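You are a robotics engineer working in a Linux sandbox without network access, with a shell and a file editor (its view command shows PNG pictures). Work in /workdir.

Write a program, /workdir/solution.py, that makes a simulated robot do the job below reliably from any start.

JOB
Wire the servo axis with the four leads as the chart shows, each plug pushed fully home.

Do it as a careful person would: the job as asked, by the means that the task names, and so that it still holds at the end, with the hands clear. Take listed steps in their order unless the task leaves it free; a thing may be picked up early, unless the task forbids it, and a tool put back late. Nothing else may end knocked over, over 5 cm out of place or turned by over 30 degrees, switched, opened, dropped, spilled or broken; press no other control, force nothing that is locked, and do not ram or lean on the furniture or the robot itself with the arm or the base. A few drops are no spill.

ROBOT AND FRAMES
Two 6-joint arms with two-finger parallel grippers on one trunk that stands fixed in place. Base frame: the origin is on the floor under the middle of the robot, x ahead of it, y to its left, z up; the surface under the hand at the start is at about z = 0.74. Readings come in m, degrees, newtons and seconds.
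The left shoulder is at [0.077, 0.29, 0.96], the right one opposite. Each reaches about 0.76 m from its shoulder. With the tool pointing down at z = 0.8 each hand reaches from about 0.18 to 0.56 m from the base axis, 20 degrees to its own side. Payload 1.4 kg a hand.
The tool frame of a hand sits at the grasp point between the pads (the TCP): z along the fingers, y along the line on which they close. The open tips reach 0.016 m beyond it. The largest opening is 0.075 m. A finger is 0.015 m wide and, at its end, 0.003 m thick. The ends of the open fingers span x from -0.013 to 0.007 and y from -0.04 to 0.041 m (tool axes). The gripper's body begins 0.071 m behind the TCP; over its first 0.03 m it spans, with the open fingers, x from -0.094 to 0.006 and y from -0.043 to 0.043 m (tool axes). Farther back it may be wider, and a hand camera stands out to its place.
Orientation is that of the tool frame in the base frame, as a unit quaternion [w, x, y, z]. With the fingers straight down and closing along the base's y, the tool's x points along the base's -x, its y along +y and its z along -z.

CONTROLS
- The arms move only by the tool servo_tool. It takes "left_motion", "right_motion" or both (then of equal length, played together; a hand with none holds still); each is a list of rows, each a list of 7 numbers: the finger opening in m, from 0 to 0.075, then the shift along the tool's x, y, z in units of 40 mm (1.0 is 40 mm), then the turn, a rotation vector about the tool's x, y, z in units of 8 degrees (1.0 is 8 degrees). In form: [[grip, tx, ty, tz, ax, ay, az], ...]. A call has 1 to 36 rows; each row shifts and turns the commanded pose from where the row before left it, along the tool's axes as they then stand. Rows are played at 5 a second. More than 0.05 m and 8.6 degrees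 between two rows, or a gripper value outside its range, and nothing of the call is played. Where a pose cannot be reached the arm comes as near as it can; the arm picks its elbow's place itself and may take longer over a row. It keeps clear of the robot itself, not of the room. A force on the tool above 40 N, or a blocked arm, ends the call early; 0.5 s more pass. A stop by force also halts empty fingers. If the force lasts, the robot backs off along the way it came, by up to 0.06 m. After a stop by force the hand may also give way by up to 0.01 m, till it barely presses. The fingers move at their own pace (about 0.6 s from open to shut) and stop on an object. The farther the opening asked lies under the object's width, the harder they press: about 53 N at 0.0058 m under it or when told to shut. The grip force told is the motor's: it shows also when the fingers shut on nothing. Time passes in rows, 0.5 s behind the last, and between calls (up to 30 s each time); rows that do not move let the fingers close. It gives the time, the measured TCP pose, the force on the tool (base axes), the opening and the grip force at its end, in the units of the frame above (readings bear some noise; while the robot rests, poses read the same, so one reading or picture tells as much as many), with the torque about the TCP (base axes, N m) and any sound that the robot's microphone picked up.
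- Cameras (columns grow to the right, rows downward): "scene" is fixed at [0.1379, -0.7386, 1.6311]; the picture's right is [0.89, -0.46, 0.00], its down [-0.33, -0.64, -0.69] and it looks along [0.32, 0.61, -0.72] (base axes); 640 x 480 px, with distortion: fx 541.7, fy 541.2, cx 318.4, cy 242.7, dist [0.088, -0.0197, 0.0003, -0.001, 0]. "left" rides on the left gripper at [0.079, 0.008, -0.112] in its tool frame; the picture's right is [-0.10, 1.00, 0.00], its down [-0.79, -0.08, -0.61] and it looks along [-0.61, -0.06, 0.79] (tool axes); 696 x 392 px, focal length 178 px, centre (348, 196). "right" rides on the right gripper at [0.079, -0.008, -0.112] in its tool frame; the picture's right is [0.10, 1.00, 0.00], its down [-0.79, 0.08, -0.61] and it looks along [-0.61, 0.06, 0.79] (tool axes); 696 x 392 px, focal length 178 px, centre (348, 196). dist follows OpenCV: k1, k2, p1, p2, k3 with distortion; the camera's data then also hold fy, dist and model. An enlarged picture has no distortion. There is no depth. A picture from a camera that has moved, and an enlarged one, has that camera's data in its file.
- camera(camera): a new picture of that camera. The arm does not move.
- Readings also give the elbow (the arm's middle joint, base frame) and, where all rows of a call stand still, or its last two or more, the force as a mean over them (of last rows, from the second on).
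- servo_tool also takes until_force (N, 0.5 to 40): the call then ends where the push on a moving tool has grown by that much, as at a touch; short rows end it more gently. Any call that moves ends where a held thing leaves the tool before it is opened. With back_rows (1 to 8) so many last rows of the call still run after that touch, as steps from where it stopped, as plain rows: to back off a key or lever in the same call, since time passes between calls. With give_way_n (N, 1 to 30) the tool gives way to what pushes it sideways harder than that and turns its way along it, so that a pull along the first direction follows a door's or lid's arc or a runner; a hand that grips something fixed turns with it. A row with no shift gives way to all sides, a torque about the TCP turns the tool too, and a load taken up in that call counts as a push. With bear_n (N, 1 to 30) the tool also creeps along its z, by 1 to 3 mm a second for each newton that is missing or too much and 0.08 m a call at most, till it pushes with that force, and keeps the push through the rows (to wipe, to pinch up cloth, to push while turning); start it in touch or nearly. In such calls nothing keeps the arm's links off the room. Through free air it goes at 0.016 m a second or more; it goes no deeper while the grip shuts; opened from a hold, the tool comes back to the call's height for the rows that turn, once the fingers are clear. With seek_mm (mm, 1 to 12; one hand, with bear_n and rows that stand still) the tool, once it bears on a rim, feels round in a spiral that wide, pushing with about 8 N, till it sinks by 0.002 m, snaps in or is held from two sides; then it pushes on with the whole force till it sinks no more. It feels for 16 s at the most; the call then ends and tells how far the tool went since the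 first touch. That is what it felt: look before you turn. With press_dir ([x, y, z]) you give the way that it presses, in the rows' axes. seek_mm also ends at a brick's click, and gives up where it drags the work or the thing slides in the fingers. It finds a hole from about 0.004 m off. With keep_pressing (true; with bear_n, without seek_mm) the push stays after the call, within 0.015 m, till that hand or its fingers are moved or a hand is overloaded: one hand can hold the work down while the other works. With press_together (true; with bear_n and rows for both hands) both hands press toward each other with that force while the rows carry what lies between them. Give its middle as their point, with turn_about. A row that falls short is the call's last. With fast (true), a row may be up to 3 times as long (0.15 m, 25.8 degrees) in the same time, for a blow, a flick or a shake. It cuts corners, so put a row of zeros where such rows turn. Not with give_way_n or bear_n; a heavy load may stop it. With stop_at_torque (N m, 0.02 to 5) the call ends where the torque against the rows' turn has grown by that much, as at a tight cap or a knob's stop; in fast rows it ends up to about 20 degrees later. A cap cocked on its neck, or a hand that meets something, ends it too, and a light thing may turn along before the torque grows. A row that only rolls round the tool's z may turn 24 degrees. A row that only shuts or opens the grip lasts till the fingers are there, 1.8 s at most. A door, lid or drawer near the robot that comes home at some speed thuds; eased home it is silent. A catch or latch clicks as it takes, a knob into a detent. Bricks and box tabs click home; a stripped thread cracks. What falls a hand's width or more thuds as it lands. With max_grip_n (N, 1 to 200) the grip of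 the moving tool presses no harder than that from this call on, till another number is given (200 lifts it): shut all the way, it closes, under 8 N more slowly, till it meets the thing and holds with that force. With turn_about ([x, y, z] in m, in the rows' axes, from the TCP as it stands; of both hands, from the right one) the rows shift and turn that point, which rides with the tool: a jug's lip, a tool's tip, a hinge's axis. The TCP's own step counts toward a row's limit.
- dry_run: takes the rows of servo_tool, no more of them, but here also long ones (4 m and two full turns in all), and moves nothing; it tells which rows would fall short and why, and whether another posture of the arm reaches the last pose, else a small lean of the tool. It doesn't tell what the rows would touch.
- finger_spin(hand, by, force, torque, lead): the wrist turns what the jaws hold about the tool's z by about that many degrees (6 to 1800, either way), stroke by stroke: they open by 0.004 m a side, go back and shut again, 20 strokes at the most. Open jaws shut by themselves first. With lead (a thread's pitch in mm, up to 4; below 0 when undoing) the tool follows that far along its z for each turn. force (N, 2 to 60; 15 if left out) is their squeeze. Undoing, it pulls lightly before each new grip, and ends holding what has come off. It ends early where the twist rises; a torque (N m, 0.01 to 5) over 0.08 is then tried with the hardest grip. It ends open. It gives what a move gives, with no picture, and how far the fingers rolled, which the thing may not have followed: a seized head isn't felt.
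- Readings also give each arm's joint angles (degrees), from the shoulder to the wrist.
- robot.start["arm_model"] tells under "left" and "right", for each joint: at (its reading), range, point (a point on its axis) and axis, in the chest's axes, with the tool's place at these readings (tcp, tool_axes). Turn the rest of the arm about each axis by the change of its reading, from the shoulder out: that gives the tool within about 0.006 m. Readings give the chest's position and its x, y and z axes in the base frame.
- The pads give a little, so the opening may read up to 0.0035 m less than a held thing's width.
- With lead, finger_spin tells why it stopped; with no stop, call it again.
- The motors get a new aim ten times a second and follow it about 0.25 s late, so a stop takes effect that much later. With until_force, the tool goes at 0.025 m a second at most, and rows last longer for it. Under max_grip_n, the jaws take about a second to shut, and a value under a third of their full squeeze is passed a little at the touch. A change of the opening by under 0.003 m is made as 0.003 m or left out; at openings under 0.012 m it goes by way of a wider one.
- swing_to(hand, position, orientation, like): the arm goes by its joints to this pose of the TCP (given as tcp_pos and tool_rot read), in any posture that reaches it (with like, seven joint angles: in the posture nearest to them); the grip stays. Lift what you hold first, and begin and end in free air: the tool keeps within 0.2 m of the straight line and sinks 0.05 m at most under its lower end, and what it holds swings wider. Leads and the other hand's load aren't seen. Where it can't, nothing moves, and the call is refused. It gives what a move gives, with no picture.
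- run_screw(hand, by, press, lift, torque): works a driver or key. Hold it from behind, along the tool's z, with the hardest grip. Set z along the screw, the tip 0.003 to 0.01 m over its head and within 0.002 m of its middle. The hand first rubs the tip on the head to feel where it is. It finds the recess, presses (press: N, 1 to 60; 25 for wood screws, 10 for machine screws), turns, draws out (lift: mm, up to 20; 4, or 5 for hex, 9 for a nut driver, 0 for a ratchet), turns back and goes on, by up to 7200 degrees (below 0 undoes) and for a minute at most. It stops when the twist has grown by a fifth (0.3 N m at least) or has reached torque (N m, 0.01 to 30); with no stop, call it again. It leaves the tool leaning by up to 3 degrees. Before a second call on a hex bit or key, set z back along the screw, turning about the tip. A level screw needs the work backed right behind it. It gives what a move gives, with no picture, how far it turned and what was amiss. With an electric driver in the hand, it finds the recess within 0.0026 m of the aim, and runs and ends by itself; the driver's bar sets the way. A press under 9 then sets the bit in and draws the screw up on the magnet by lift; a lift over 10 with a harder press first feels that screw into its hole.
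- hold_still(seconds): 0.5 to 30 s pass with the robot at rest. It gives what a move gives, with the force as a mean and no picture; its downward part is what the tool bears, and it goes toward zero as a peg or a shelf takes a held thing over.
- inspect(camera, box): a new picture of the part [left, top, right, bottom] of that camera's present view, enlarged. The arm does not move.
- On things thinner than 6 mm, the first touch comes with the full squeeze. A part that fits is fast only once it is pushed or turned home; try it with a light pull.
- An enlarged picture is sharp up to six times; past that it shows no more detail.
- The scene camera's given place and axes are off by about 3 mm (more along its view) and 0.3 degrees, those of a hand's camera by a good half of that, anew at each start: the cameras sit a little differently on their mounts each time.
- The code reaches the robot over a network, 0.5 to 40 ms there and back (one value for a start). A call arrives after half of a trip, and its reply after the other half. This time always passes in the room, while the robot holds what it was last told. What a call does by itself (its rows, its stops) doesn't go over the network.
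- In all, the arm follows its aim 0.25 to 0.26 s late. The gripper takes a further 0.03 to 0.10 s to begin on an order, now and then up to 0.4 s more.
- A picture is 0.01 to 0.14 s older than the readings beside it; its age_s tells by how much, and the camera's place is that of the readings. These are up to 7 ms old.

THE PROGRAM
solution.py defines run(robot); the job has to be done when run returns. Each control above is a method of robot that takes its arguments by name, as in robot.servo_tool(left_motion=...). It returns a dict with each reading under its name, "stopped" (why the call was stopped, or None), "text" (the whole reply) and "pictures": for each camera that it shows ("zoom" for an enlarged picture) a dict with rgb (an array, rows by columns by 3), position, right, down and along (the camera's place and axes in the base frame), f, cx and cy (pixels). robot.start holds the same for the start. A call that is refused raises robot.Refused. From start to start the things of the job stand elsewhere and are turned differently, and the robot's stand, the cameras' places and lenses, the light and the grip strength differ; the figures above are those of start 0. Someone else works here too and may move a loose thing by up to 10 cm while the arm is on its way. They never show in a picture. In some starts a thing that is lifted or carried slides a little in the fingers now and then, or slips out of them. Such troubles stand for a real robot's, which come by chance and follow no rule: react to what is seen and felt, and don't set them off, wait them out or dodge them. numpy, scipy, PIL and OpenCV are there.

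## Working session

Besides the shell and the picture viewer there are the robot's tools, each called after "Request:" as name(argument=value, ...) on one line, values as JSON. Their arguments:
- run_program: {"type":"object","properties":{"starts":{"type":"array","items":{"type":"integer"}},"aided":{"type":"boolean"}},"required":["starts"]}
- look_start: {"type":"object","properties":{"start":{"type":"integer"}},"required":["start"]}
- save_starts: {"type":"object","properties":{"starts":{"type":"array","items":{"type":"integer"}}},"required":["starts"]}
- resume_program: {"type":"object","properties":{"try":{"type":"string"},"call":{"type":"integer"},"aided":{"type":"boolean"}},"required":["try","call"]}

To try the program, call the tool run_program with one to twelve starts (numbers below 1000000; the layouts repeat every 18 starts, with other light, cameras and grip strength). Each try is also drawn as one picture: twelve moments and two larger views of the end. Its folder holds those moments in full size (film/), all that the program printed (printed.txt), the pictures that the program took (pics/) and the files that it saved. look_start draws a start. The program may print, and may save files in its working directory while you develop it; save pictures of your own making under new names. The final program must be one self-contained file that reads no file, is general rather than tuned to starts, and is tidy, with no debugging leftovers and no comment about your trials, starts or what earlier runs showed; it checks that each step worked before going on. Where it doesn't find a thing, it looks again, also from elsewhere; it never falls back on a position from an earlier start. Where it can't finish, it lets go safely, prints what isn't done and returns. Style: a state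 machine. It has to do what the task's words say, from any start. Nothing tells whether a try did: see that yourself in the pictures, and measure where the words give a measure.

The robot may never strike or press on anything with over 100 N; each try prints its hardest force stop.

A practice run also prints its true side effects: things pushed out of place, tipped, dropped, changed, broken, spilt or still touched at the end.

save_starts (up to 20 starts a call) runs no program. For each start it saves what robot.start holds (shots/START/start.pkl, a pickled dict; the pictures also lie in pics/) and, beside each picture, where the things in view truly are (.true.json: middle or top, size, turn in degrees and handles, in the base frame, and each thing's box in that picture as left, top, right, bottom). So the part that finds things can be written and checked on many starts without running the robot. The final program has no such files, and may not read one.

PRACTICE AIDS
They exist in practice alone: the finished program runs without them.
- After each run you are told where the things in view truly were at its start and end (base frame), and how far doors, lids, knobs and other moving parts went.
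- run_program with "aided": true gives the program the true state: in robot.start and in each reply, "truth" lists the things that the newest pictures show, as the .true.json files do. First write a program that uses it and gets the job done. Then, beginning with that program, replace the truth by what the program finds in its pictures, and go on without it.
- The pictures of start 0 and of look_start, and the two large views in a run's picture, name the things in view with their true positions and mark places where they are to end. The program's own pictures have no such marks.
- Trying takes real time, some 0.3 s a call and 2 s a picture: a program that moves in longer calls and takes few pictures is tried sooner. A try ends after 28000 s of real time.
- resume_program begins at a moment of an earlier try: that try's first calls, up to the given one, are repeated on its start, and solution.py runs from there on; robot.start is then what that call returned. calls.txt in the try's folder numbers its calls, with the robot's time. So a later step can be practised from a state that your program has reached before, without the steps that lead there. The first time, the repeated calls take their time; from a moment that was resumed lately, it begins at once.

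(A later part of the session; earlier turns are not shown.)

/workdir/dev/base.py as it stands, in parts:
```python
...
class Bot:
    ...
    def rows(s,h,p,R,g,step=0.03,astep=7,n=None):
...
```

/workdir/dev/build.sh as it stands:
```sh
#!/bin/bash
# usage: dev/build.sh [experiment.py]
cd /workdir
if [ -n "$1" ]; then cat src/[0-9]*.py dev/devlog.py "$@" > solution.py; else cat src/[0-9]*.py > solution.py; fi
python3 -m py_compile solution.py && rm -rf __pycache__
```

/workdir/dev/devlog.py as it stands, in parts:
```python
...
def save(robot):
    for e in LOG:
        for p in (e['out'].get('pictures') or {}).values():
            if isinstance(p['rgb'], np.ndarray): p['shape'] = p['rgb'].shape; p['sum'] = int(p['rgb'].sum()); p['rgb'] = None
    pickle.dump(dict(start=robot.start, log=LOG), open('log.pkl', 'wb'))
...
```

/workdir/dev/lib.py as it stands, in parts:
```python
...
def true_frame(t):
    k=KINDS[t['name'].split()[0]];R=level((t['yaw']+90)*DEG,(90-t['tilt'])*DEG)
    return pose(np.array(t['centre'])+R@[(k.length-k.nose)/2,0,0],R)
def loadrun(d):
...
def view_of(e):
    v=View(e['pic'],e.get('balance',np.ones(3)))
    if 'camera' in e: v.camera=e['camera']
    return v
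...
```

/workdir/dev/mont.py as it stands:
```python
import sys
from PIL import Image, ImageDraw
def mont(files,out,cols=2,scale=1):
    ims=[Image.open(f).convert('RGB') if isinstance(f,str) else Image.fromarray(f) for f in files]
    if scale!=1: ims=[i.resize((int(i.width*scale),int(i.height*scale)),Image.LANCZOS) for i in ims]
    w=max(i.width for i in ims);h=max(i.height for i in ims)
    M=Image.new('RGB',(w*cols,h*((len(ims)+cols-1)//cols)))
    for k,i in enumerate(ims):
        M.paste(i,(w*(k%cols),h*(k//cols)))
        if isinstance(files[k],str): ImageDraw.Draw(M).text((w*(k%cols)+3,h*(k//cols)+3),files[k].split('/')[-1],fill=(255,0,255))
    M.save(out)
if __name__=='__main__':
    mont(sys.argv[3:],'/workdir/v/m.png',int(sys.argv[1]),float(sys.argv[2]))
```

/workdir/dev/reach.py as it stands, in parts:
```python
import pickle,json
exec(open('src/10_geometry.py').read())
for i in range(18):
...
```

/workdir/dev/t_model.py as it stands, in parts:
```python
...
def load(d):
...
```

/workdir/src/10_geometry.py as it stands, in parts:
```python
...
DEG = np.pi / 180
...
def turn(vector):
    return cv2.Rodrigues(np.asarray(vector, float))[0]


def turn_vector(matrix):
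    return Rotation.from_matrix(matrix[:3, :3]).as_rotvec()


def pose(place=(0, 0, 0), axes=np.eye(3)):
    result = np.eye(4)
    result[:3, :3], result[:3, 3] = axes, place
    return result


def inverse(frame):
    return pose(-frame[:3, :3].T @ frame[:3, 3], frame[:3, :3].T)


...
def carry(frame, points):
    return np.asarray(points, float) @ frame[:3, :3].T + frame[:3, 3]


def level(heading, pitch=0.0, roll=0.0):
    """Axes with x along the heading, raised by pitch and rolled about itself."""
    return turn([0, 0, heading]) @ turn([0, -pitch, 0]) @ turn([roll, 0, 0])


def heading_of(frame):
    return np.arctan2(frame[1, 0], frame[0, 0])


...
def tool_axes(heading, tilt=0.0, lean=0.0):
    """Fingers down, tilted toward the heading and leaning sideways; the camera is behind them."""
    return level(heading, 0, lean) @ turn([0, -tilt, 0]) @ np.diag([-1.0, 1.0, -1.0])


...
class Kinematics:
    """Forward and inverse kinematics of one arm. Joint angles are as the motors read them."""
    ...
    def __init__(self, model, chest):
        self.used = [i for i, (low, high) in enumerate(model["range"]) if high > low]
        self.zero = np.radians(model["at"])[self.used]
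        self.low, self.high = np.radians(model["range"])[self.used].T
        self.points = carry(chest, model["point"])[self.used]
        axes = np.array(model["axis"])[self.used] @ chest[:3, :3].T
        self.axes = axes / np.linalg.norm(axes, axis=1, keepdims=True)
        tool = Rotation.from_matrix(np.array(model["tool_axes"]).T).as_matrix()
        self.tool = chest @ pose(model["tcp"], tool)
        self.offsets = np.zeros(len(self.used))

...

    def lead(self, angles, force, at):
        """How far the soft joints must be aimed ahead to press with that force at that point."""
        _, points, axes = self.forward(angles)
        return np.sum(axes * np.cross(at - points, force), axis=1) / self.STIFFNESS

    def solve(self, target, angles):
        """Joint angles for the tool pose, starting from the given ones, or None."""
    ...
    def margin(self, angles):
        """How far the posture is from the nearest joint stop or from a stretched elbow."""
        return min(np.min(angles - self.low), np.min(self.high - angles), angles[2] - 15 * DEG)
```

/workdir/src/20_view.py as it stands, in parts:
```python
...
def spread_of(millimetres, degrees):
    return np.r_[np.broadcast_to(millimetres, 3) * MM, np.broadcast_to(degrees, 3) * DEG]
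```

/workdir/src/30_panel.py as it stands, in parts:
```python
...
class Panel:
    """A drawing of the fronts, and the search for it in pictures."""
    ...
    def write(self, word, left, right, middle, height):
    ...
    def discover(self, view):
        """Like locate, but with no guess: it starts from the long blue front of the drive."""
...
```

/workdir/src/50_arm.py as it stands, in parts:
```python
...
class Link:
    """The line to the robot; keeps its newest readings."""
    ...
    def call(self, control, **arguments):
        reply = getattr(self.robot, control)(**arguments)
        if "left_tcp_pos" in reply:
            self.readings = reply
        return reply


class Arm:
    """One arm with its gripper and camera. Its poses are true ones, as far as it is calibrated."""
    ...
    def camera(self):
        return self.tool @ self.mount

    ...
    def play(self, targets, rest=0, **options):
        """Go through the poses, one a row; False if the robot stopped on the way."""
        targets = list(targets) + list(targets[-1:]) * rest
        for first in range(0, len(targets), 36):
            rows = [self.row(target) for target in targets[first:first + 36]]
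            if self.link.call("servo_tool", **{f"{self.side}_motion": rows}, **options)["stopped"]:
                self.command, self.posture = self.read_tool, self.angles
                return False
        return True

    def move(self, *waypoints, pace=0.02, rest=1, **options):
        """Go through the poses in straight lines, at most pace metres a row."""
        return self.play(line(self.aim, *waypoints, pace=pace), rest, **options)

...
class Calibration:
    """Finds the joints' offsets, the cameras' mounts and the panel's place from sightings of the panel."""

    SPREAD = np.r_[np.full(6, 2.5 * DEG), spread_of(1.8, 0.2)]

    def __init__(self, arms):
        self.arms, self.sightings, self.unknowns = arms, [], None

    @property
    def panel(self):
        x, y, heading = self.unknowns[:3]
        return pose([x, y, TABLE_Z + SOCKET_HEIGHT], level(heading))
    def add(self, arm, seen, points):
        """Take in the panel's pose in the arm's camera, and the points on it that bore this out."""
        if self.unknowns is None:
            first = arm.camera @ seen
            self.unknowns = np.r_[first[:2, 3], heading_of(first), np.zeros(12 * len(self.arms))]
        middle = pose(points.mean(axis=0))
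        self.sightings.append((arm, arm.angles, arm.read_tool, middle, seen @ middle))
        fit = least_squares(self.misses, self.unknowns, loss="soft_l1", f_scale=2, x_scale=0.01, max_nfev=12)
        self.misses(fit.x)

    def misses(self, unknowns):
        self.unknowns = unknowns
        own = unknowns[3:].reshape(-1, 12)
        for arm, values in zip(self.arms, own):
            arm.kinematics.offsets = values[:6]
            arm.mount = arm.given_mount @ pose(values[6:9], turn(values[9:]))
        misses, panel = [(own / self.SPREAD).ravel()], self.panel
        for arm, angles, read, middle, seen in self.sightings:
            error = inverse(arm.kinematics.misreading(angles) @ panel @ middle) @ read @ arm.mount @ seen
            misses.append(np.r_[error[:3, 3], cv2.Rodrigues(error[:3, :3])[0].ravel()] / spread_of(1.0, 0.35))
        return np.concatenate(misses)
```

View /workdir/runs/016_start0/film.png

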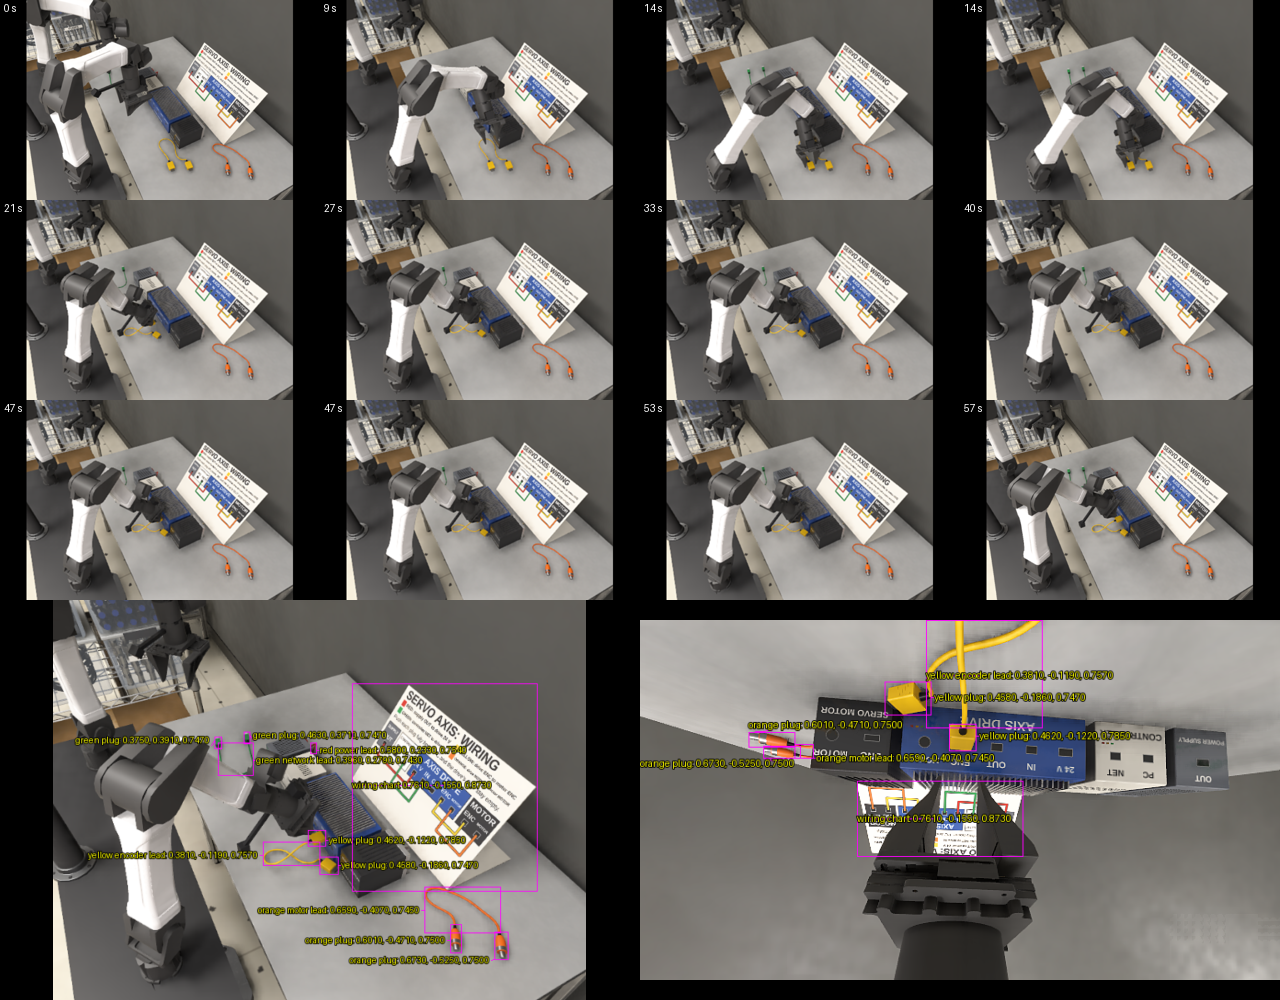

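```bash
cd /workdir && cat > /tmp/t.py <<'E'
exec(open('/workdir/dev/lib.py').read())
ims=[]
for d in sorted(glob.glob('runs/017_*')):
    s,log=loadrun(d)
    for e in log:
        if 'pic' in e and e['notes'].get('tag')=='plug':
            v=view_of(e);ims.append((e['notes']['plug']['name'],v.rgb.clip(0,255).astype(np.uint8)))
print(len(ims),ims[0][1].shape,[n for n,_ in ims])
ims.sort(key=lambda x:x[0])
sel=[]
for c in('green','orange','red','yellow'):
    l=[i for n,i in ims if c in n][:5]
    l+=[np.zeros_like(ims[0][1])]*(5-len(l))
    sel.append(np.hstack([cv2.resize(i[:,150:-150],(330,330)) for i in l]))
Image.fromarray(np.vstack(sel)).save('v/a.png')
E
python3 /tmp/t.py; python3 -c "import matplotlib" ; cat dev/e5.py | head -50
```

```text
32 (392, 696, 3) ['green plug', 'green plug', 'green plug', 'yellow plug', 'yellow plug', 'green plug', 'red plug', 'red plug', 'yellow plug', 'yellow plug', 'yellow plug', 'green plug', 'green plug', 'green plug', 'red plug', 'red plug', 'yellow plug', 'yellow plug', 'yellow plug', 'orange plug', 'orange plug', 'green plug', 'green plug', 'red plug', 'red plug', 'red plug', 'yellow plug', 'yellow plug', 'yellow plug', 'orange plug', 'orange plug', 'orange plug']
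def run(robot):
    link=Link(robot);arms=[Arm(link,s) for s in('left','right')]
    try:
        for a in arms:
            NOTES['tag']='over';a.opening=0.0
            a.move(pose([.33,a.sign*.36,1.0],tool_axes(a.sign*40*DEG)),pace=.04)
        for a in arms:
            NOTES['tag']='panel'
            a.move(pose([.33,a.sign*.08,.93],tool_axes(-a.sign*10*DEG,45*DEG)),rest=1,pace=.04)
            a.look(1); a.look(1.8,[0,-.4,1])
            NOTES['tag']='over'
            a.move(pose([.40,a.sign*.40,1.0],tool_axes(a.sign*15*DEG,20*DEG)),rest=1,pace=.04)
            a.look(1.4,[0,-.4,1])
            a.move(pose([.46,a.sign*.36,1.0],tool_axes(a.sign*80*DEG,-5*DEG)),rest=1,pace=.04)
            a.look(1.4,[0,-.4,1])
            a.move(pose([.30,a.sign*.40,.97],tool_axes(a.sign*30*DEG)),pace=.04)
        link.call('camera',camera='scene')
    finally: save(robot)Traceback (most recent call last):
  File "<string>", line 1, in <module>
    import matplotlib
ModuleNotFoundError: No module named 'matplotlib'
```

View /workdir/v/a.png

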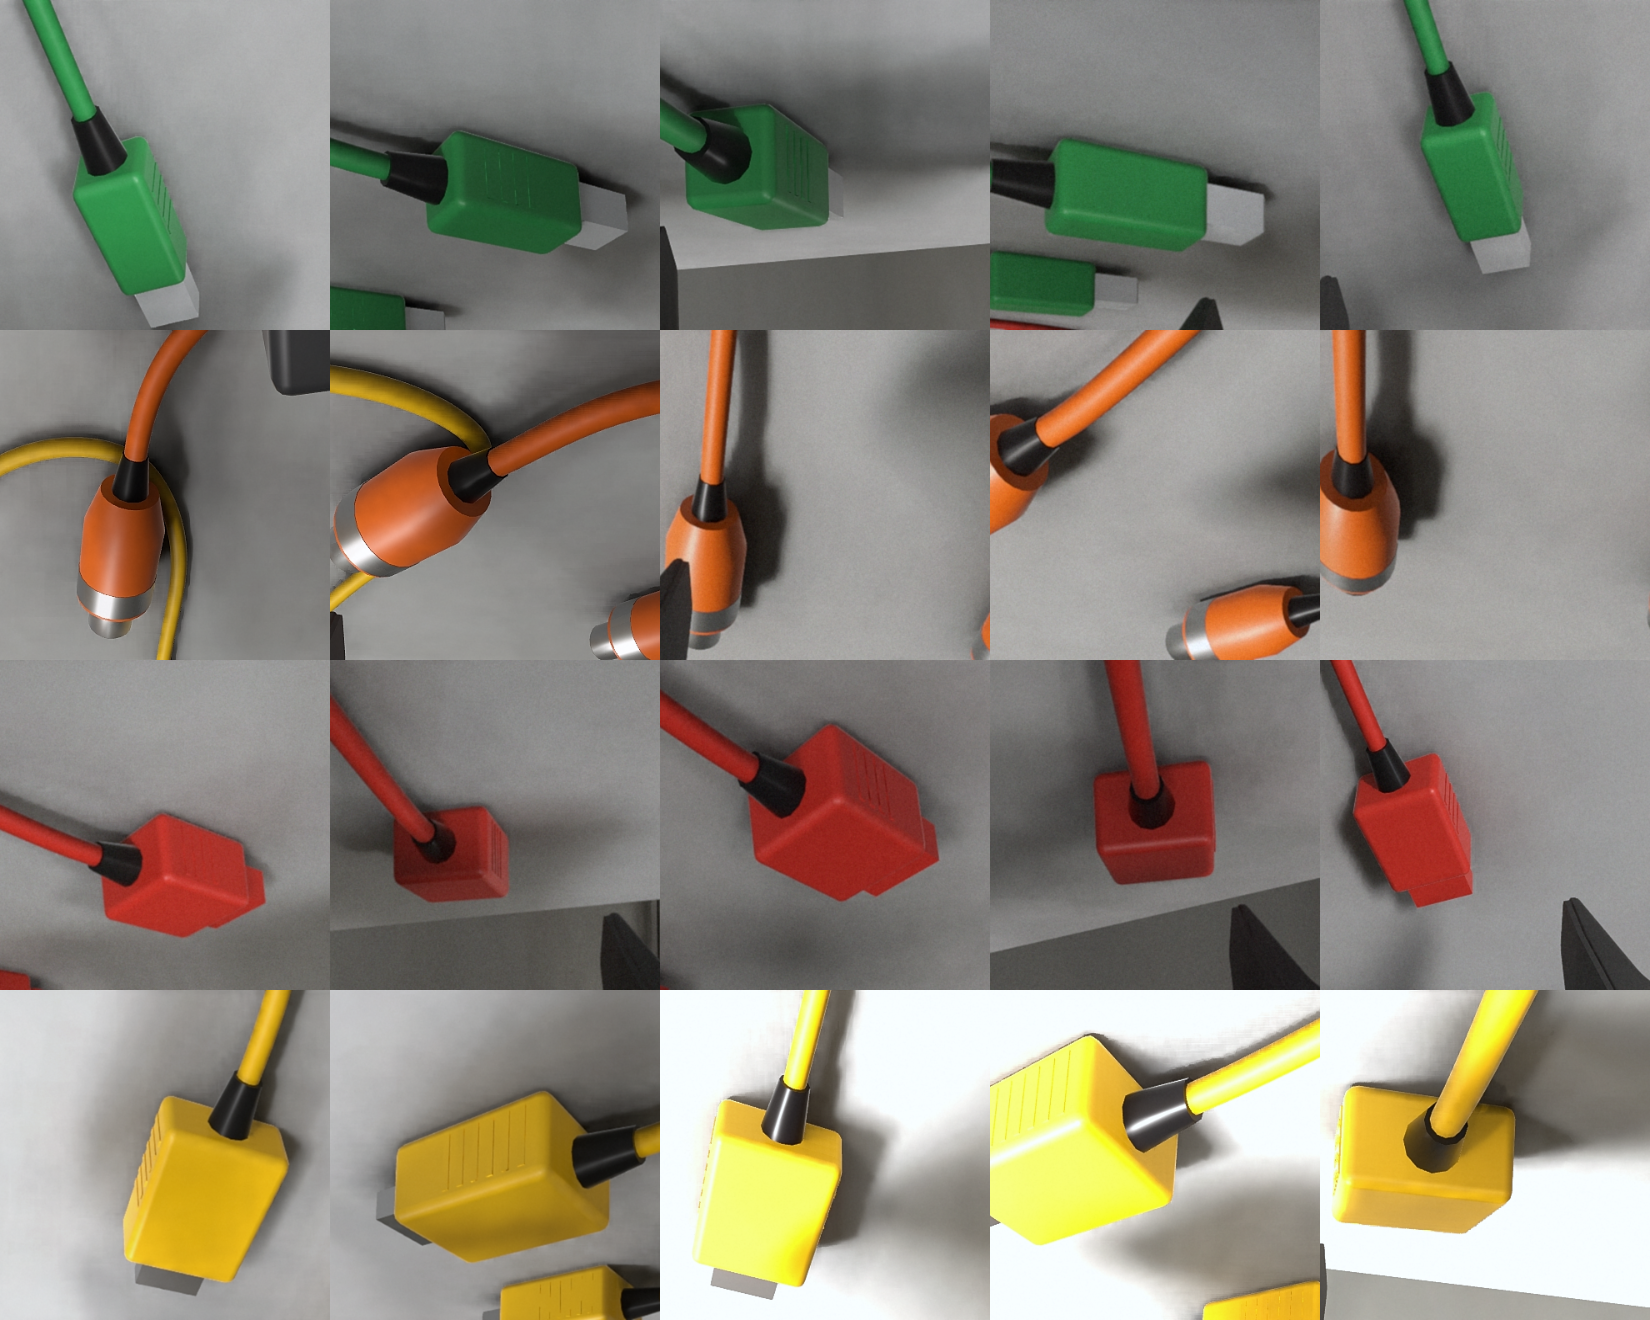

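```bash
cd /workdir && cat > /tmp/t.py <<'E'
exec(open('/workdir/dev/lib.py').read())
panel=Panel();out={}
for k in range(18):
    d=glob.glob(f'runs/00[67]_start{k}')[0];s,log=loadrun(d);Ps=[]
    for e in log:
        if 'pic' in e and e['notes'].get('tag')=='panel' and e['name']=='inspect' and e['args']['box'][2]-e['args']['box'][0]<500:
            v=view_of(e);f=panel.discover(v)
            if f: Ps.append(v.camera@f[0])
    c=np.mean([P[:3,3] for P in Ps],0)
    T={}
    for e in [s]+[x['out'] for x in log]:
        for t in e.get('truth',[]): T[t['name'],tuple(round(c,2) for c in t['centre'])]=t
    out[k]=dict(panel=c,things=list(T.values()),start={a:b for a,b in s.items() if a!='pictures'})
    print(k,c*1000,[round(heading_of(P)/DEG,1) for P in Ps],len([t for t in T.values() if 'plug' in t['name']]),s['chest position'],np.array(s['chest axes'])[0])
pickle.dump(out,open('dev/layouts.pkl','wb'))
E
python3 /tmp/t.py
cat > /tmp/t2.py <<'E'
exec(open('/workdir/dev/lib.py').read())
L=pickle.load(open('dev/layouts.pkl','rb'));ims=[]
col=dict(red=(255,0,0),green=(0,160,0),yellow=(200,180,0),orange=(255,120,0),wiring=(0,0,255))
for k,l in L.items():
    im=np.full((260,560,3),255,np.uint8);px=lambda p:(int(280-p[1]*420),int(260-(p[0]-.2)*420))
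    P=l['panel'];cv2.rectangle(im,px(P+[0,.308,0]),px(P+[.11,-.21,0]),(120,120,120),-1)
    for t in l['things']:
        c=col[t['name'].split()[0]]
        if 'plug' in t['name']:
            F=true_frame(t);cv2.arrowedLine(im,px(carry(F,[-.035,0,0])),px(carry(F,[.012,0,0])),c,3 if t['centre'][2]<.752 else 1,tipLength=.4)
        elif 'lead' in t['name']: cv2.polylines(im,[np.array([px(p) for p in t['corners']])],False,c,1)
        else:
            R=level(t['yaw']*DEG);s=np.array(t['size']);print(k,t) if k==0 else 0
            cv2.circle(im,px(t['centre']),4,c,-1)
    for y in(.29,-.29):cv2.circle(im,px([.077,y]),int(.5*420),(200,200,200),1)
    cv2.putText(im,str(k),(5,20),0,.7,(0,0,0));im[-1]=0;im[:,-1]=0;ims.append(im)
Image.fromarray(np.vstack([np.hstack(ims[i:i+3]) for i in range(0,18,3)])).save('v/a.png')
E
python3 /tmp/t2.py
```

```text
0 [471.88 -77.13 774.81] [np.float64(-1.0), np.float64(0.3)] 8 [0.0002, 0.0, 0.96] [1. 0. 0.]
1 [ 474.55 -120.7   770.54] [np.float64(-0.1), np.float64(2.2)] 8 [0.0, -0.0001, 0.9601] [1. 0. 0.]
2 [479.7   21.31 789.85] [np.float64(2.8), np.float64(1.9)] 8 [0.0, -0.0, 0.9598] [1. 0. 0.]
3 [472.99 -93.04 791.74] [np.float64(-0.6), np.float64(-2.0)] 8 [0.0, 0.0002, 0.96] [1. 0. 0.]
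4 [469.26 -71.07 788.24] [np.float64(-4.0), np.float64(-0.2)] 8 [0.0001, -0.0, 0.9601] [1. 0. 0.]
5 [472.43  18.67 792.22] [np.float64(4.2), np.float64(3.0)] 8 [-0.0, 0.0, 0.9598] [1. 0. 0.]
6 [476.68 -70.84 784.93] [np.float64(0.6), np.float64(-0.4)] 8 [0.0001, -0.0, 0.9601] [1. 0. 0.]
7 [477.6  -85.64 791.65] [np.float64(1.2), np.float64(1.1)] 8 [-0.0001, 0.0, 0.96] [1. 0. 0.]
8 [523.86 -69.45 780.49] [np.float64(1.4), np.float64(-2.1)] 8 [-0.0001, 0.0, 0.96] [1. 0. 0.]
9 [473.84 -61.8  779.84] [np.float64(-2.0), np.float64(0.1)] 8 [0.0001, 0.0, 0.9599] [1. 0. 0.]
10 [475.67 -29.52 779.41] [np.float64(-1.0), np.float64(-0.9)] 8 [-0.0, 0.0002, 0.9598] [1. 0. 0.]
11 [469.55 -81.7  789.44] [np.float64(-2.6), np.float64(-1.6)] 8 [-0.0, -0.0, 0.9601] [1. 0. 0.]
12 [471.18 -85.23 785.7 ] [np.float64(-0.0), np.float64(-2.9)] 8 [-0.0001, 0.0, 0.96] [1. 0. 0.]
13 [ 471.03 -121.27  775.49] [np.float64(0.3), np.float64(-2.7)] 8 [0.0001, -0.0001, 0.9599] [1. 0. 0.]
14 [478.01 -79.83 789.4 ] [np.float64(0.4), np.float64(0.2)] 8 [0.0, 0.0002, 0.96] [1. 0. 0.]
15 [475.02 -82.5  802.74] [np.float64(-1.2), np.float64(-2.0)] 8 [-0.0001, -0.0, 0.9599] [1. 0. 0.]
16 [471.89 -67.69 792.35] [np.float64(0.1), np.float64(2.0)] 8 [-0.0001, 0.0, 0.96] [1. 0. 0.]
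17 [ 525.67 -159.79  769.47] [np.float64(1.5), np.float64(0.1)] 8 [-0.0, 0.0, 0.96] [1. 0. 0.]
0 {'name': 'wiring chart', 'centre': [0.761, -0.155, 0.873], 'size': [0.42, 0.193, 0.265], 'yaw': -90.0, 'tilt': 0, 'foot_top_z': [0.74, 1.005]}
```

View /workdir/v/a.png

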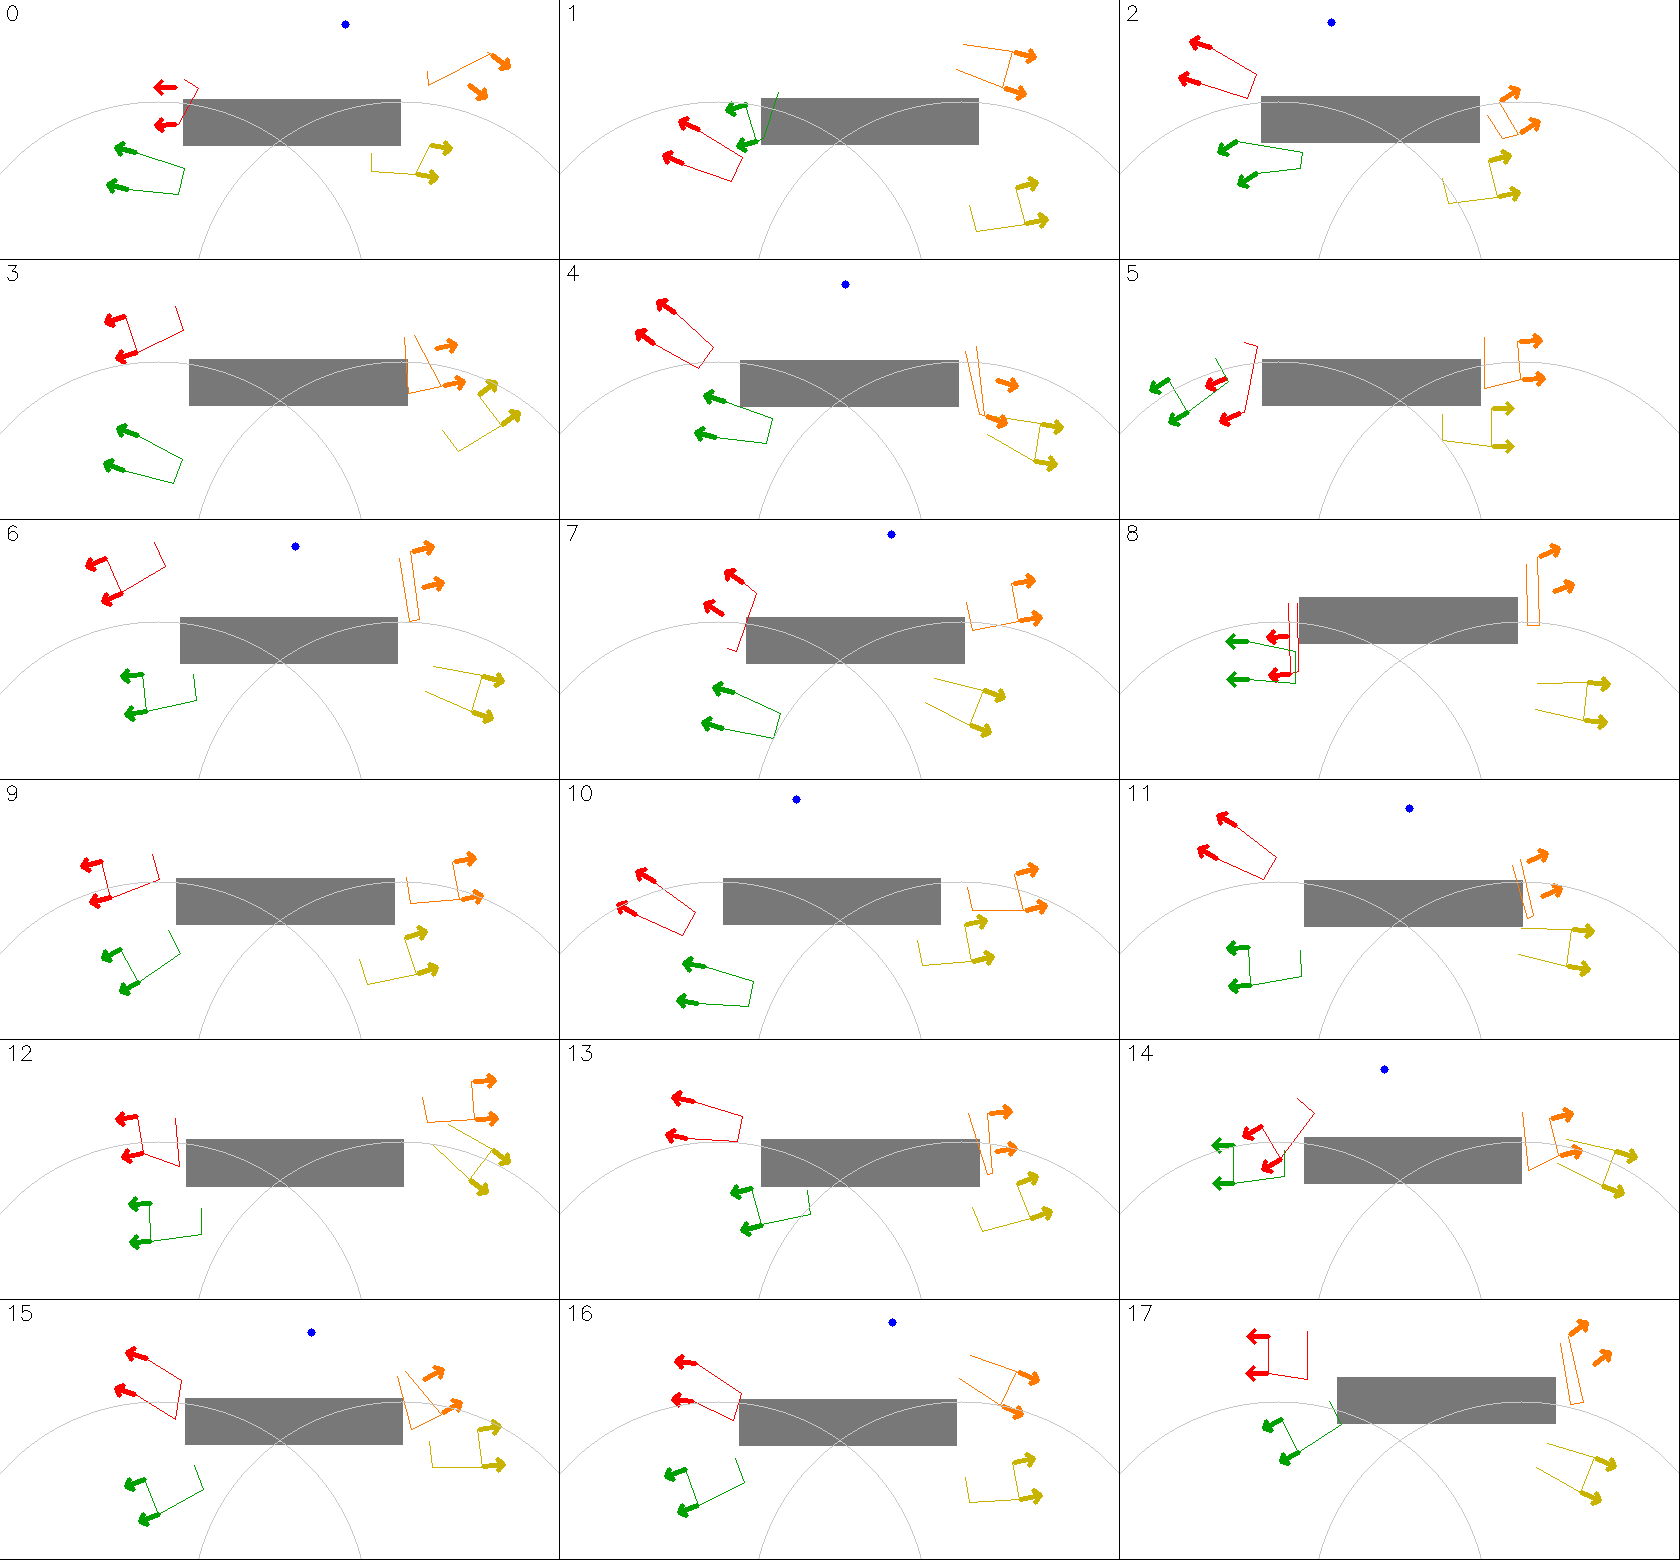

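```bash
cd /workdir && python3 - <<'E'
s=open('src/10_geometry.py').read()
a=s.index("        self.offsets = np.zeros(len(self.used))");b=s.index("    def lead(self")
s=s[:a]+'''        self.offsets, self.footing = np.zeros(len(self.used)), np.eye(4)

    def chain(self, angles, frame):
        points, axes = [], []
        for point, axis, change in zip(self.points, self.axes, angles - self.zero):
            points.append(frame[:3, :3] @ point + frame[:3, 3])
            axes.append(frame[:3, :3] @ axis)
            spin = turn(axis * change)
            frame = frame @ pose(point - spin @ point, spin)
        return frame @ self.tool, np.array(points), np.array(axes)

    def forward(self, angles):
        """The tool's true pose, and each joint's point and axis."""
        return self.chain(angles + self.offsets, self.footing)

    def shift(self, angles, change):
        """The motion of the tool that goes with that change of the joints."""
        return self.forward(angles + change)[0] @ inverse(self.forward(angles)[0])

    def misreading(self, angles):
        """What turns a true pose of the tool into the one that the motors read."""
        return self.chain(angles, np.eye(4))[0] @ inverse(self.forward(angles)[0])

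'''+s[b:]
open('src/10_geometry.py','w').write(s)
s=open('src/50_arm.py').read()
s=s.replace('''            if self.link.call("servo_tool", **{f"{self.side}_motion": rows}, **options)["stopped"]:
''','''            reply = self.link.call("servo_tool", **{f"{self.side}_motion": rows}, **options)
            if reply["stopped"] or "out of reach" in reply["text"]:
''')
s=s.replace('''    """Finds the joints' offsets, the cameras' mounts and the panel's place from sightings of the panel."""

    SPREAD = np.r_[np.full(6, 2.5 * DEG), spread_of(1.8, 0.2)]''','''    """Finds the panel's place, and each arm's joint offsets, camera mount and footing, from sightings."""

    SPREAD = np.r_[np.full(6, 2.5 * DEG), spread_of(1.8, 0.2), spread_of(2.5, 0.7)]''')
s=s.replace("np.zeros(12 * len(self.arms))","np.zeros(len(self.SPREAD) * len(self.arms))").replace("reshape(-1, 12)","reshape(len(self.arms), -1)")
s=s.replace('''turn(values[9:]))
''','''turn(values[9:12]))
            shoulder = pose(arm.kinematics.points[0])
            arm.kinematics.footing = shoulder @ pose(values[12:15], turn(values[15:])) @ inverse(shoulder)
''')
open('src/50_arm.py','w').write(s)
E
cat > dev/e16.py <<'E'


def run(robot):
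    link=Link(robot);L,R=arms=[Arm(link,s) for s in('left','right')]
    rng=np.random.default_rng(int(robot.start['left_tcp_pos'][0]*1e4));out=[]
    R.move(pose([.26,-.45,.98],tool_axes(-45*DEG)),pace=.04)
    L.move(pose([.40,.25,.90],tool_axes(0,20*DEG)),pace=.04);a=L
    while len(out)<260:
        T=pose([rng.uniform(.22,.46),rng.uniform(-.25,.62),rng.choice([.757,.757,.8,.85,.95])],tool_axes(rng.uniform(-150,150)*DEG,rng.choice([46,46,46,20,0,-20])*DEG,rng.uniform(-15,15)*DEG))
        q=a.kinematics.solve(T,a.posture)
        if q is None or a.kinematics.margin(q)<3*DEG: continue
        if q[2]<120*DEG and T[0,3]>.3 and rng.random()<.8: continue
        qs=[a.posture+(q-a.posture)*u for u in np.linspace(0,1,25)[1:]];prev=a.command;rows=[]
        for t in [a.kinematics.forward(x)[0] for x in qs]:
            st=inverse(prev)@t;prev=t;rows.append([.04,*map(float,st[:3,3]/.04),*map(float,turn_vector(st)/(8*DEG))])
        try: r=robot.dry_run(left_motion=rows);out.append((qs,r['text']))
        except robot.Refused as e: out.append((qs,'REFUSED '+str(e)))
    pickle.dump(dict(out=out,start={k:v for k,v in robot.start.items() if k!='pictures'}),open('dry.pkl','wb'))
E
dev/build.sh dev/e16.py
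```

```text
(no output)
```

Request:
run_program(starts=[0,1], aided=true)

```text
start 0: the program ran to its end; ended at 15 s after 262 calls; force stops 0; side effects: none; picture: runs/019_start0/film.png
truly, at the start (base frame, m): red power lead middle [0.58, 0.233, 0.754]; green network lead middle [0.396, 0.279, 0.743]; green plug middle [0.375, 0.391, 0.747], turned -13.0 degrees; green plug middle [0.463, 0.371, 0.747], turned -13.0 degrees; yellow encoder lead middle [0.437, -0.272, 0.744]; yellow plug middle [0.4, -0.351, 0.747], turned 171.0 degrees; yellow plug middle [0.468, -0.384, 0.747], turned 171.0 degrees; orange motor lead middle [0.659, -0.407, 0.745]; orange plug middle [0.601, -0.471, 0.75], turned 143.0 degrees; orange plug middle [0.673, -0.525, 0.75], turned 143.0 degrees
truly, at the end (base frame, m): red power lead middle [0.58, 0.233, 0.754]; green network lead middle [0.396, 0.279, 0.743]; green plug middle [0.375, 0.391, 0.747], turned -13.0 degrees; green plug middle [0.463, 0.371, 0.747], turned -13.0 degrees; yellow encoder lead middle [0.437, -0.272, 0.744]; yellow plug middle [0.4, -0.351, 0.747], turned 171.0 degrees; yellow plug middle [0.468, -0.384, 0.747], turned 171.0 degrees; orange motor lead middle [0.659, -0.407, 0.745]; orange plug middle [0.601, -0.471, 0.75], turned 143.0 degrees; orange plug middle [0.673, -0.525, 0.75], turned 143.0 degrees

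start 1: the program ran to its end; ended at 7 s after 262 calls; force stops 0; side effects: none; picture: runs/019_start1/film.png
truly, at the start (base frame, m): red power lead middle [0.436, 0.287, 0.744]; red plug middle [0.44, 0.399, 0.748], turned -26.0 degrees; red plug middle [0.521, 0.36, 0.748], turned -26.0 degrees; green network lead middle [0.551, 0.173, 0.79]; green plug middle [0.475, 0.225, 0.747], turned 17.0 degrees; yellow encoder lead middle [0.31, -0.359, 0.743]; yellow plug middle [0.292, -0.469, 0.747], turned -166.0 degrees; yellow plug middle [0.379, -0.447, 0.747], turned -166.0 degrees; orange motor lead middle [0.672, -0.328, 0.745]; orange plug middle [0.601, -0.416, 0.75], turned 164.0 degrees; orange plug middle [0.688, -0.44, 0.75], turned 165.0 degrees
truly, at the end (base frame, m): red power lead middle [0.436, 0.287, 0.744]; red plug middle [0.44, 0.399, 0.748], turned -26.0 degrees; red plug middle [0.521, 0.36, 0.748], turned -26.0 degrees; green network lead middle [0.551, 0.173, 0.79]; green plug middle [0.475, 0.225, 0.747], turned 17.0 degrees; yellow encoder lead middle [0.31, -0.359, 0.743]; yellow plug middle [0.292, -0.469, 0.747], turned -166.0 degrees; yellow plug middle [0.379, -0.447, 0.747], turned -166.0 degrees; orange motor lead middle [0.672, -0.328, 0.745]; orange plug middle [0.601, -0.416, 0.75], turned 164.0 degrees; orange plug middle [0.688, -0.44, 0.75], turned 165.0 degrees
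```

```bash
cd /workdir; ls -la --time-style=full-iso runs/019*/dry.pkl; cat > /tmp/t.py <<'E'
exec(open('/workdir/dev/lib.py').read())
import re,collections
O=[]
for f in glob.glob('runs/019*/dry.pkl'): D=pickle.load(open(f,'rb'));O+=D['out']
c=collections.Counter(re.sub(r'-?[\d.]+','N',t)[:260] for _,t in O)
for k,v in c.most_common(12):print(v,k)
E
python3 /tmp/t.py
```

```text
-rw-r--r-- 1 agent agent 503933 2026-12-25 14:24:55.359150684 +0000 runs/019_start0/dry.pkl
-rw-r--r-- 1 agent agent 506069 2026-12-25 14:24:55.091150675 +0000 runs/019_start1/dry.pkl
476 every row is in reach
9 left hand would fall short: row N, N, N (row N: the arm would meet the robot's body; short by N m and N degrees; no clear posture reaches the last pose from here; it does with the tool turned by [N, N, N] degrees about the base axes)
8 left hand would fall short: row N, N (row N: the arm would meet the robot's body; short by N m and N degrees; no clear posture reaches the last pose from here; it does with the tool turned by [N, N, N] degrees about the base axes)
7 left hand would fall short: row N (row N: the arm would meet the robot's body; short by N m and N degrees; no clear posture reaches the last pose from here; it does with the tool turned by [N, N, N] degrees about the base axes)
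5 left hand would fall short: row N, N, N, N, N (row N: the arm would meet the robot's body; short by N m and N degrees; no clear posture reaches the last pose from here; it does with the tool turned by [N, N, N] degrees about the base axes)
4 left hand would fall short: row N, N, N, N, N, N (row N: the arm would meet the robot's body; short by N m and N degrees; no clear posture reaches the last pose from here; it does with the tool turned by [N, N, N] degrees about the base axes)
3 left hand would fall short: row N, N, N, N, N, N, N, N (row N: the arm would meet the robot's body; short by N m and N degrees; no clear posture reaches the last pose from here; it does with the tool turned by [N, N, N] degrees about the base axes)
3 left hand would fall short: row N, N, N, N (row N: the arm would meet the robot's body; short by N m and N degrees; no clear posture reaches the last pose from here; it does with the tool turned by [N, N, N] degrees about the base axes)
2 left hand would fall short: row N, N, N, N, N, N (row N: the arm would meet the robot's body; short by N m and N degrees; no clear posture reaches the last pose from here)
1 left hand would fall short: row N, N, N, N, N, N, N, N (row N: the arm would meet the robot's body; short by N m and N degrees; another posture of the arm reaches the last pose)
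1 left hand would fall short: row N, N, N, N (row N: the arm would meet the robot's body; short by N m and N degrees; no clear posture reaches the last pose from here)
1 left hand would fall short: row N, N, N, N, N, N, N, N, N (row N: the arm would meet the robot's body; short by N m and N degrees; no clear posture reaches the last pose from here; it does with the tool turned by [N, N, N] degrees about the base axes)
```

```bash
cd /workdir && cat > /tmp/t.py <<'E'
exec(open('/workdir/dev/lib.py').read())
import re,collections
good=[];bad=[]
for f in glob.glob('runs/019*/dry.pkl'):
    D=pickle.load(open(f,'rb'));s=D['start'];k=Kinematics(s['arm_model']['left'],pose(s["chest position"], np.array(s["chest axes"]).T))
    for qs,t in D['out']:
        m=re.search(r'short: row (\d+)',t);n=int(m.group(1))-1 if m else 24
        for q in qs[max(0,n-3):n]: good.append((q,*k.forward(q)))
        if m: bad.append((qs[n],*k.forward(qs[n])))
def feat(g):
    q,T,p,ax=g;c=carry(T,[.088,0,-.124]);return np.r_[q[2]/DEG,q[1]/DEG,c*1000,np.hypot(*(c[:2]-[.06,.3]))*1000,p[3]*1000,np.hypot(*(p[3,:2]-[.06,.3]))*1000]
B=np.array([feat(b) for b in bad]);G=np.array([feat(g) for g in good])
np.set_printoptions(precision=0)
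print('elbow sh  cam xyz r  wrist xyz r');print(B[np.argsort(B[:,0])])
print(G[np.argsort(-G[:,0])][:8]);print(G[np.argsort(G[:,5])][:12]);print(G[np.argsort(G[:,2])][:8])
E
python3 /tmp/t.py
```

```text
elbow sh  cam xyz r  wrist xyz r
[[  46.   68.  308.  -86.  946.  459.  211. -191. 1014.  514.]
 [  66.   54.  158. -117.  865.  428.  238. -141. 1050.  475.]
 [  71.   54.  164. -102.  844.  416.  257. -126. 1022.  469.]
 [  91.   50.  168.  -97.  790.  411.  206.  -97.  974.  423.]
 [  94.   43.  166.  -44.  835.  360.  238.  -71. 1016.  412.]
 [  95.   47.  164. -127.  798.  440.  217.  -82.  984.  413.]
 [  98.   35.  167.  -58.  866.  374.  245.  -46. 1052.  392.]
 [ 103.   40.  171.  -50.  810.  367.  236.  -43. 1000.  386.]
 [ 106.   37.  164.  -67.  860.  381.  265.  -13. 1013.  374.]
 [ 109.   36.  168.  -22.  859.  340.  282.   10. 1009.  365.]
 [ 115.   36.  176.   13.  799.  309.  259.   18.  988.  345.]
 [ 124.   37.  201.   20.  786.  313.  171.    3.  958.  317.]
 [ 126.   32.  160.   39.  802.  279.  183.   19.  980.  307.]
 [ 127.   13.  252.  127.  994.  259.  151.   33. 1066.  282.]
 [ 132.   23.  167.  130.  848.  201.  243.   88. 1003.  280.]
 [ 133.   18.  166.   41.  843.  280.  214.   76. 1025.  272.]
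 [ 135.   19.  178.   77.  860.  252.  269.  132. 1016.  268.]
 [ 136.   23.  168.   95.  814.  232.  214.   83.  994.  266.]
 [ 138.    9.  167.   68.  863.  255.  231.  123. 1047.  246.]
 [ 139.   21.  181.  418.  842.  169.  249.  471.  995.  255.]
 [ 141.   18.  319.  241.  850.  265.  256.  150. 1007.  246.]
 [ 142.   16.  174.  139.  831.  197.  249.  153. 1009.  239.]
 [ 143.   13.  167.  403.  862.  148.  251.  433. 1016.  233.]
 [ 144.   12.  174.  149.  862.  189.  261.  190. 1017.  229.]
 [ 144.   27.  165.  106.  780.  220.  193.  106.  963.  236.]
 [ 145.   10.  104.  520.  829.  225.  167.  498. 1025.  225.]
 [ 146.    5.  168.  117.  862.  212.  219.  156. 1040.  215.]
 [ 147.  -44.  127.  270.  977.   73.  139.  260. 1154.   89.]
 [ 147.   18.  168.  115.  814.  214.  216.  141.  991.  223.]
 [ 147.    9.  163.   96.  866.  229.  236.  176. 1021.  216.]
 [ 149.  -20.  131.  322.  948.   75.  215.  333. 1102.  158.]
 [ 149.   -0.  148.  160.  865.  165.  205.  169. 1044.  196.]
 [ 152.   19.   78.  520.  780.  221.  132.  490.  978.  203.]
 [ 153.    8.  169.  278.  857.  112.  253.  297. 1009.  193.]
 [ 155.   19.  167.  181.  790.  160.  211.  181.  973.  192.]
 [ 155.   18.  243.  385.  780.  202.  248.  327.  976.  190.]
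 [ 158.   -6.  177.  259.  853.  124.  219.  287. 1033.  160.]
 [ 161.    4.  283.  345.  884.  227.  205.  236. 1001.  159.]
 [ 163.  -34.  105.  236.  888.   78.  148.  249. 1073.  102.]
 [ 164.    0.  162.  435.  848.  170.  201.  335. 1004.  145.]
 [ 164.   -1.  166.  232.  831.  126.  182.  223. 1007.  144.]
 [ 166.   17.  177.  268.  779.  121.  205.  292.  965.  145.]
 [ 166.  -44.  110.  243.  890.   76.  131.  273. 1070.   76.]
 [ 167.  -22.  118.  191.  885.  124.  167.  278. 1038.  110.]]
[[ 172.  -42.  116.  310.  872.   57.  125.  326. 1047.   70.]
 [ 171.   22.  171.  307.  779.  111.  178.  328.  952.  121.]
 [ 170.  -44.  175.  365.  872.  133.  131.  298. 1054.   71.]
 [ 169.  -40.  121.  311.  880.   62.  134.  327. 1055.   78.]
 [ 169.   22.  179.  307.  781.  119.  189.  329.  954.  132.]
 [ 169.   20.  190.  320.  780.  132.  186.  345.  956.  133.]
 [ 168.   21.  179.  241.  780.  133.  189.  264.  956.  134.]
 [ 168.   20.  195.  333.  780.  139.  179.  363.  956.  135.]]
[[ 172.  -42.  116.  310.  872.   57.  125.  326. 1047.   70.]
 [ 169.  -40.  121.  311.  880.   62.  134.  327. 1055.   78.]
 [ 167.  -38.  126.  311.  888.   67.  142.  328. 1062.   87.]
 [ 145.  -42.  131.  269.  981.   78.  147.  258. 1157.   97.]
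 [ 164.  -41.  115.  242.  898.   80.  139.  271. 1077.   84.]
 [ 147.  -19.  138.  321.  951.   81.  222.  332. 1105.  165.]
 [ 144.  -39.  135.  267.  985.   82.  155.  255. 1161.  105.]
 [ 160.  -32.  111.  234.  896.   83.  156.  247. 1079.  110.]
 [ 161.  -39.  120.  242.  906.   84.  148.  269. 1085.   93.]
 [ 168.  -30.  128.  350.  872.   84.  134.  364. 1048.   98.]
 [ 142.  -37.  140.  265.  989.   87.  163.  253. 1163.  113.]
 [ 158.  -30.  116.  233.  903.   88.  165.  245. 1085.  118.]]
[[ 164.  -22.   85.  438.  873.  141.  122.  401. 1049.  118.]
 [  98.   17.   86.  -93.  972.  394.  133.  -35. 1166.  343.]
 [ 150.   18.   87.  520.  786.  222.  145.  491.  982.  210.]
 [ 158.  -15.   94.  158.  873.  146.  125.  168. 1054.  147.]
 [ 162.  -21.   94.  438.  878.  142.  132.  404. 1054.  126.]
 [ 124.   -8.   95.  566.  972.  269.  138.  516. 1169.  230.]
 [ 149.   18.   96.  519.  793.  222.  159.  492.  987.  216.]
 [ 138.    7.   97.   33.  873.  270.  146.   75. 1057.  241.]]
```

```bash
cd /workdir && cat > /tmp/t.py <<'E'
exec(open('/workdir/dev/lib.py').read())
L=pickle.load(open('dev/layouts.pkl','rb'))
for k,l in L.items():
    ts=[t for t in l['things'] if 'chart' in t['name']]
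    for f in glob.glob(f'shots/{k}/pics/*.true.json'): ts+=[t for t in json.load(open(f))['things'] if 'chart' in t['name']]
    print(k,[(t['centre'],t['yaw'],round(t['centre'][1]-l['panel'][1],3)) for t in ts[:1]])
ims=[np.array(Image.open(f'shots/{k}/pics/000_scene.png').convert('RGB').resize((427,320))) for k in range(16)]
Image.fromarray(np.vstack([np.hstack(ims[i:i+4]) for i in range(0,16,4)])).save('v/a.png')
s,log=loadrun('runs/017_start4')
ims=[view_of(e).rgb.clip(0,255).astype(np.uint8)[::-1,::-1] for e in log if 'pic' in e and e['notes'].get('tag') in('over','panel')]
ims=[ims[i] for i in (0,3,6,7,-9,-5,-2,-1)]
Image.fromarray(np.vstack([np.hstack(ims[i:i+2]) for i in range(0,8,2)])).save('v/b.png')
E
python3 /tmp/t.py
```

```text
0 [([0.761, -0.155, 0.873], -90.0, np.float64(-0.078))]
1 []
2 [([0.765, 0.162, 0.873], -91.0, np.float64(0.141))]
3 []
4 [([0.76, -0.012, 0.873], -77.0, np.float64(0.059))]
5 []
6 [([0.755, -0.038, 0.873], -93.0, np.float64(0.033))]
7 [([0.784, -0.123, 0.873], -86.0, np.float64(-0.037))]
8 []
9 []
10 [([0.772, 0.103, 0.873], -102.0, np.float64(0.133))]
11 [([0.752, -0.023, 0.873], -105.0, np.float64(0.059))]
12 []
13 []
14 [([0.748, 0.036, 0.873], -95.0, np.float64(0.116))]
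15 [([0.741, -0.074, 0.873], -81.0, np.float64(0.008))]
16 [([0.766, -0.124, 0.873], -81.0, np.float64(-0.056))]
17 []
```

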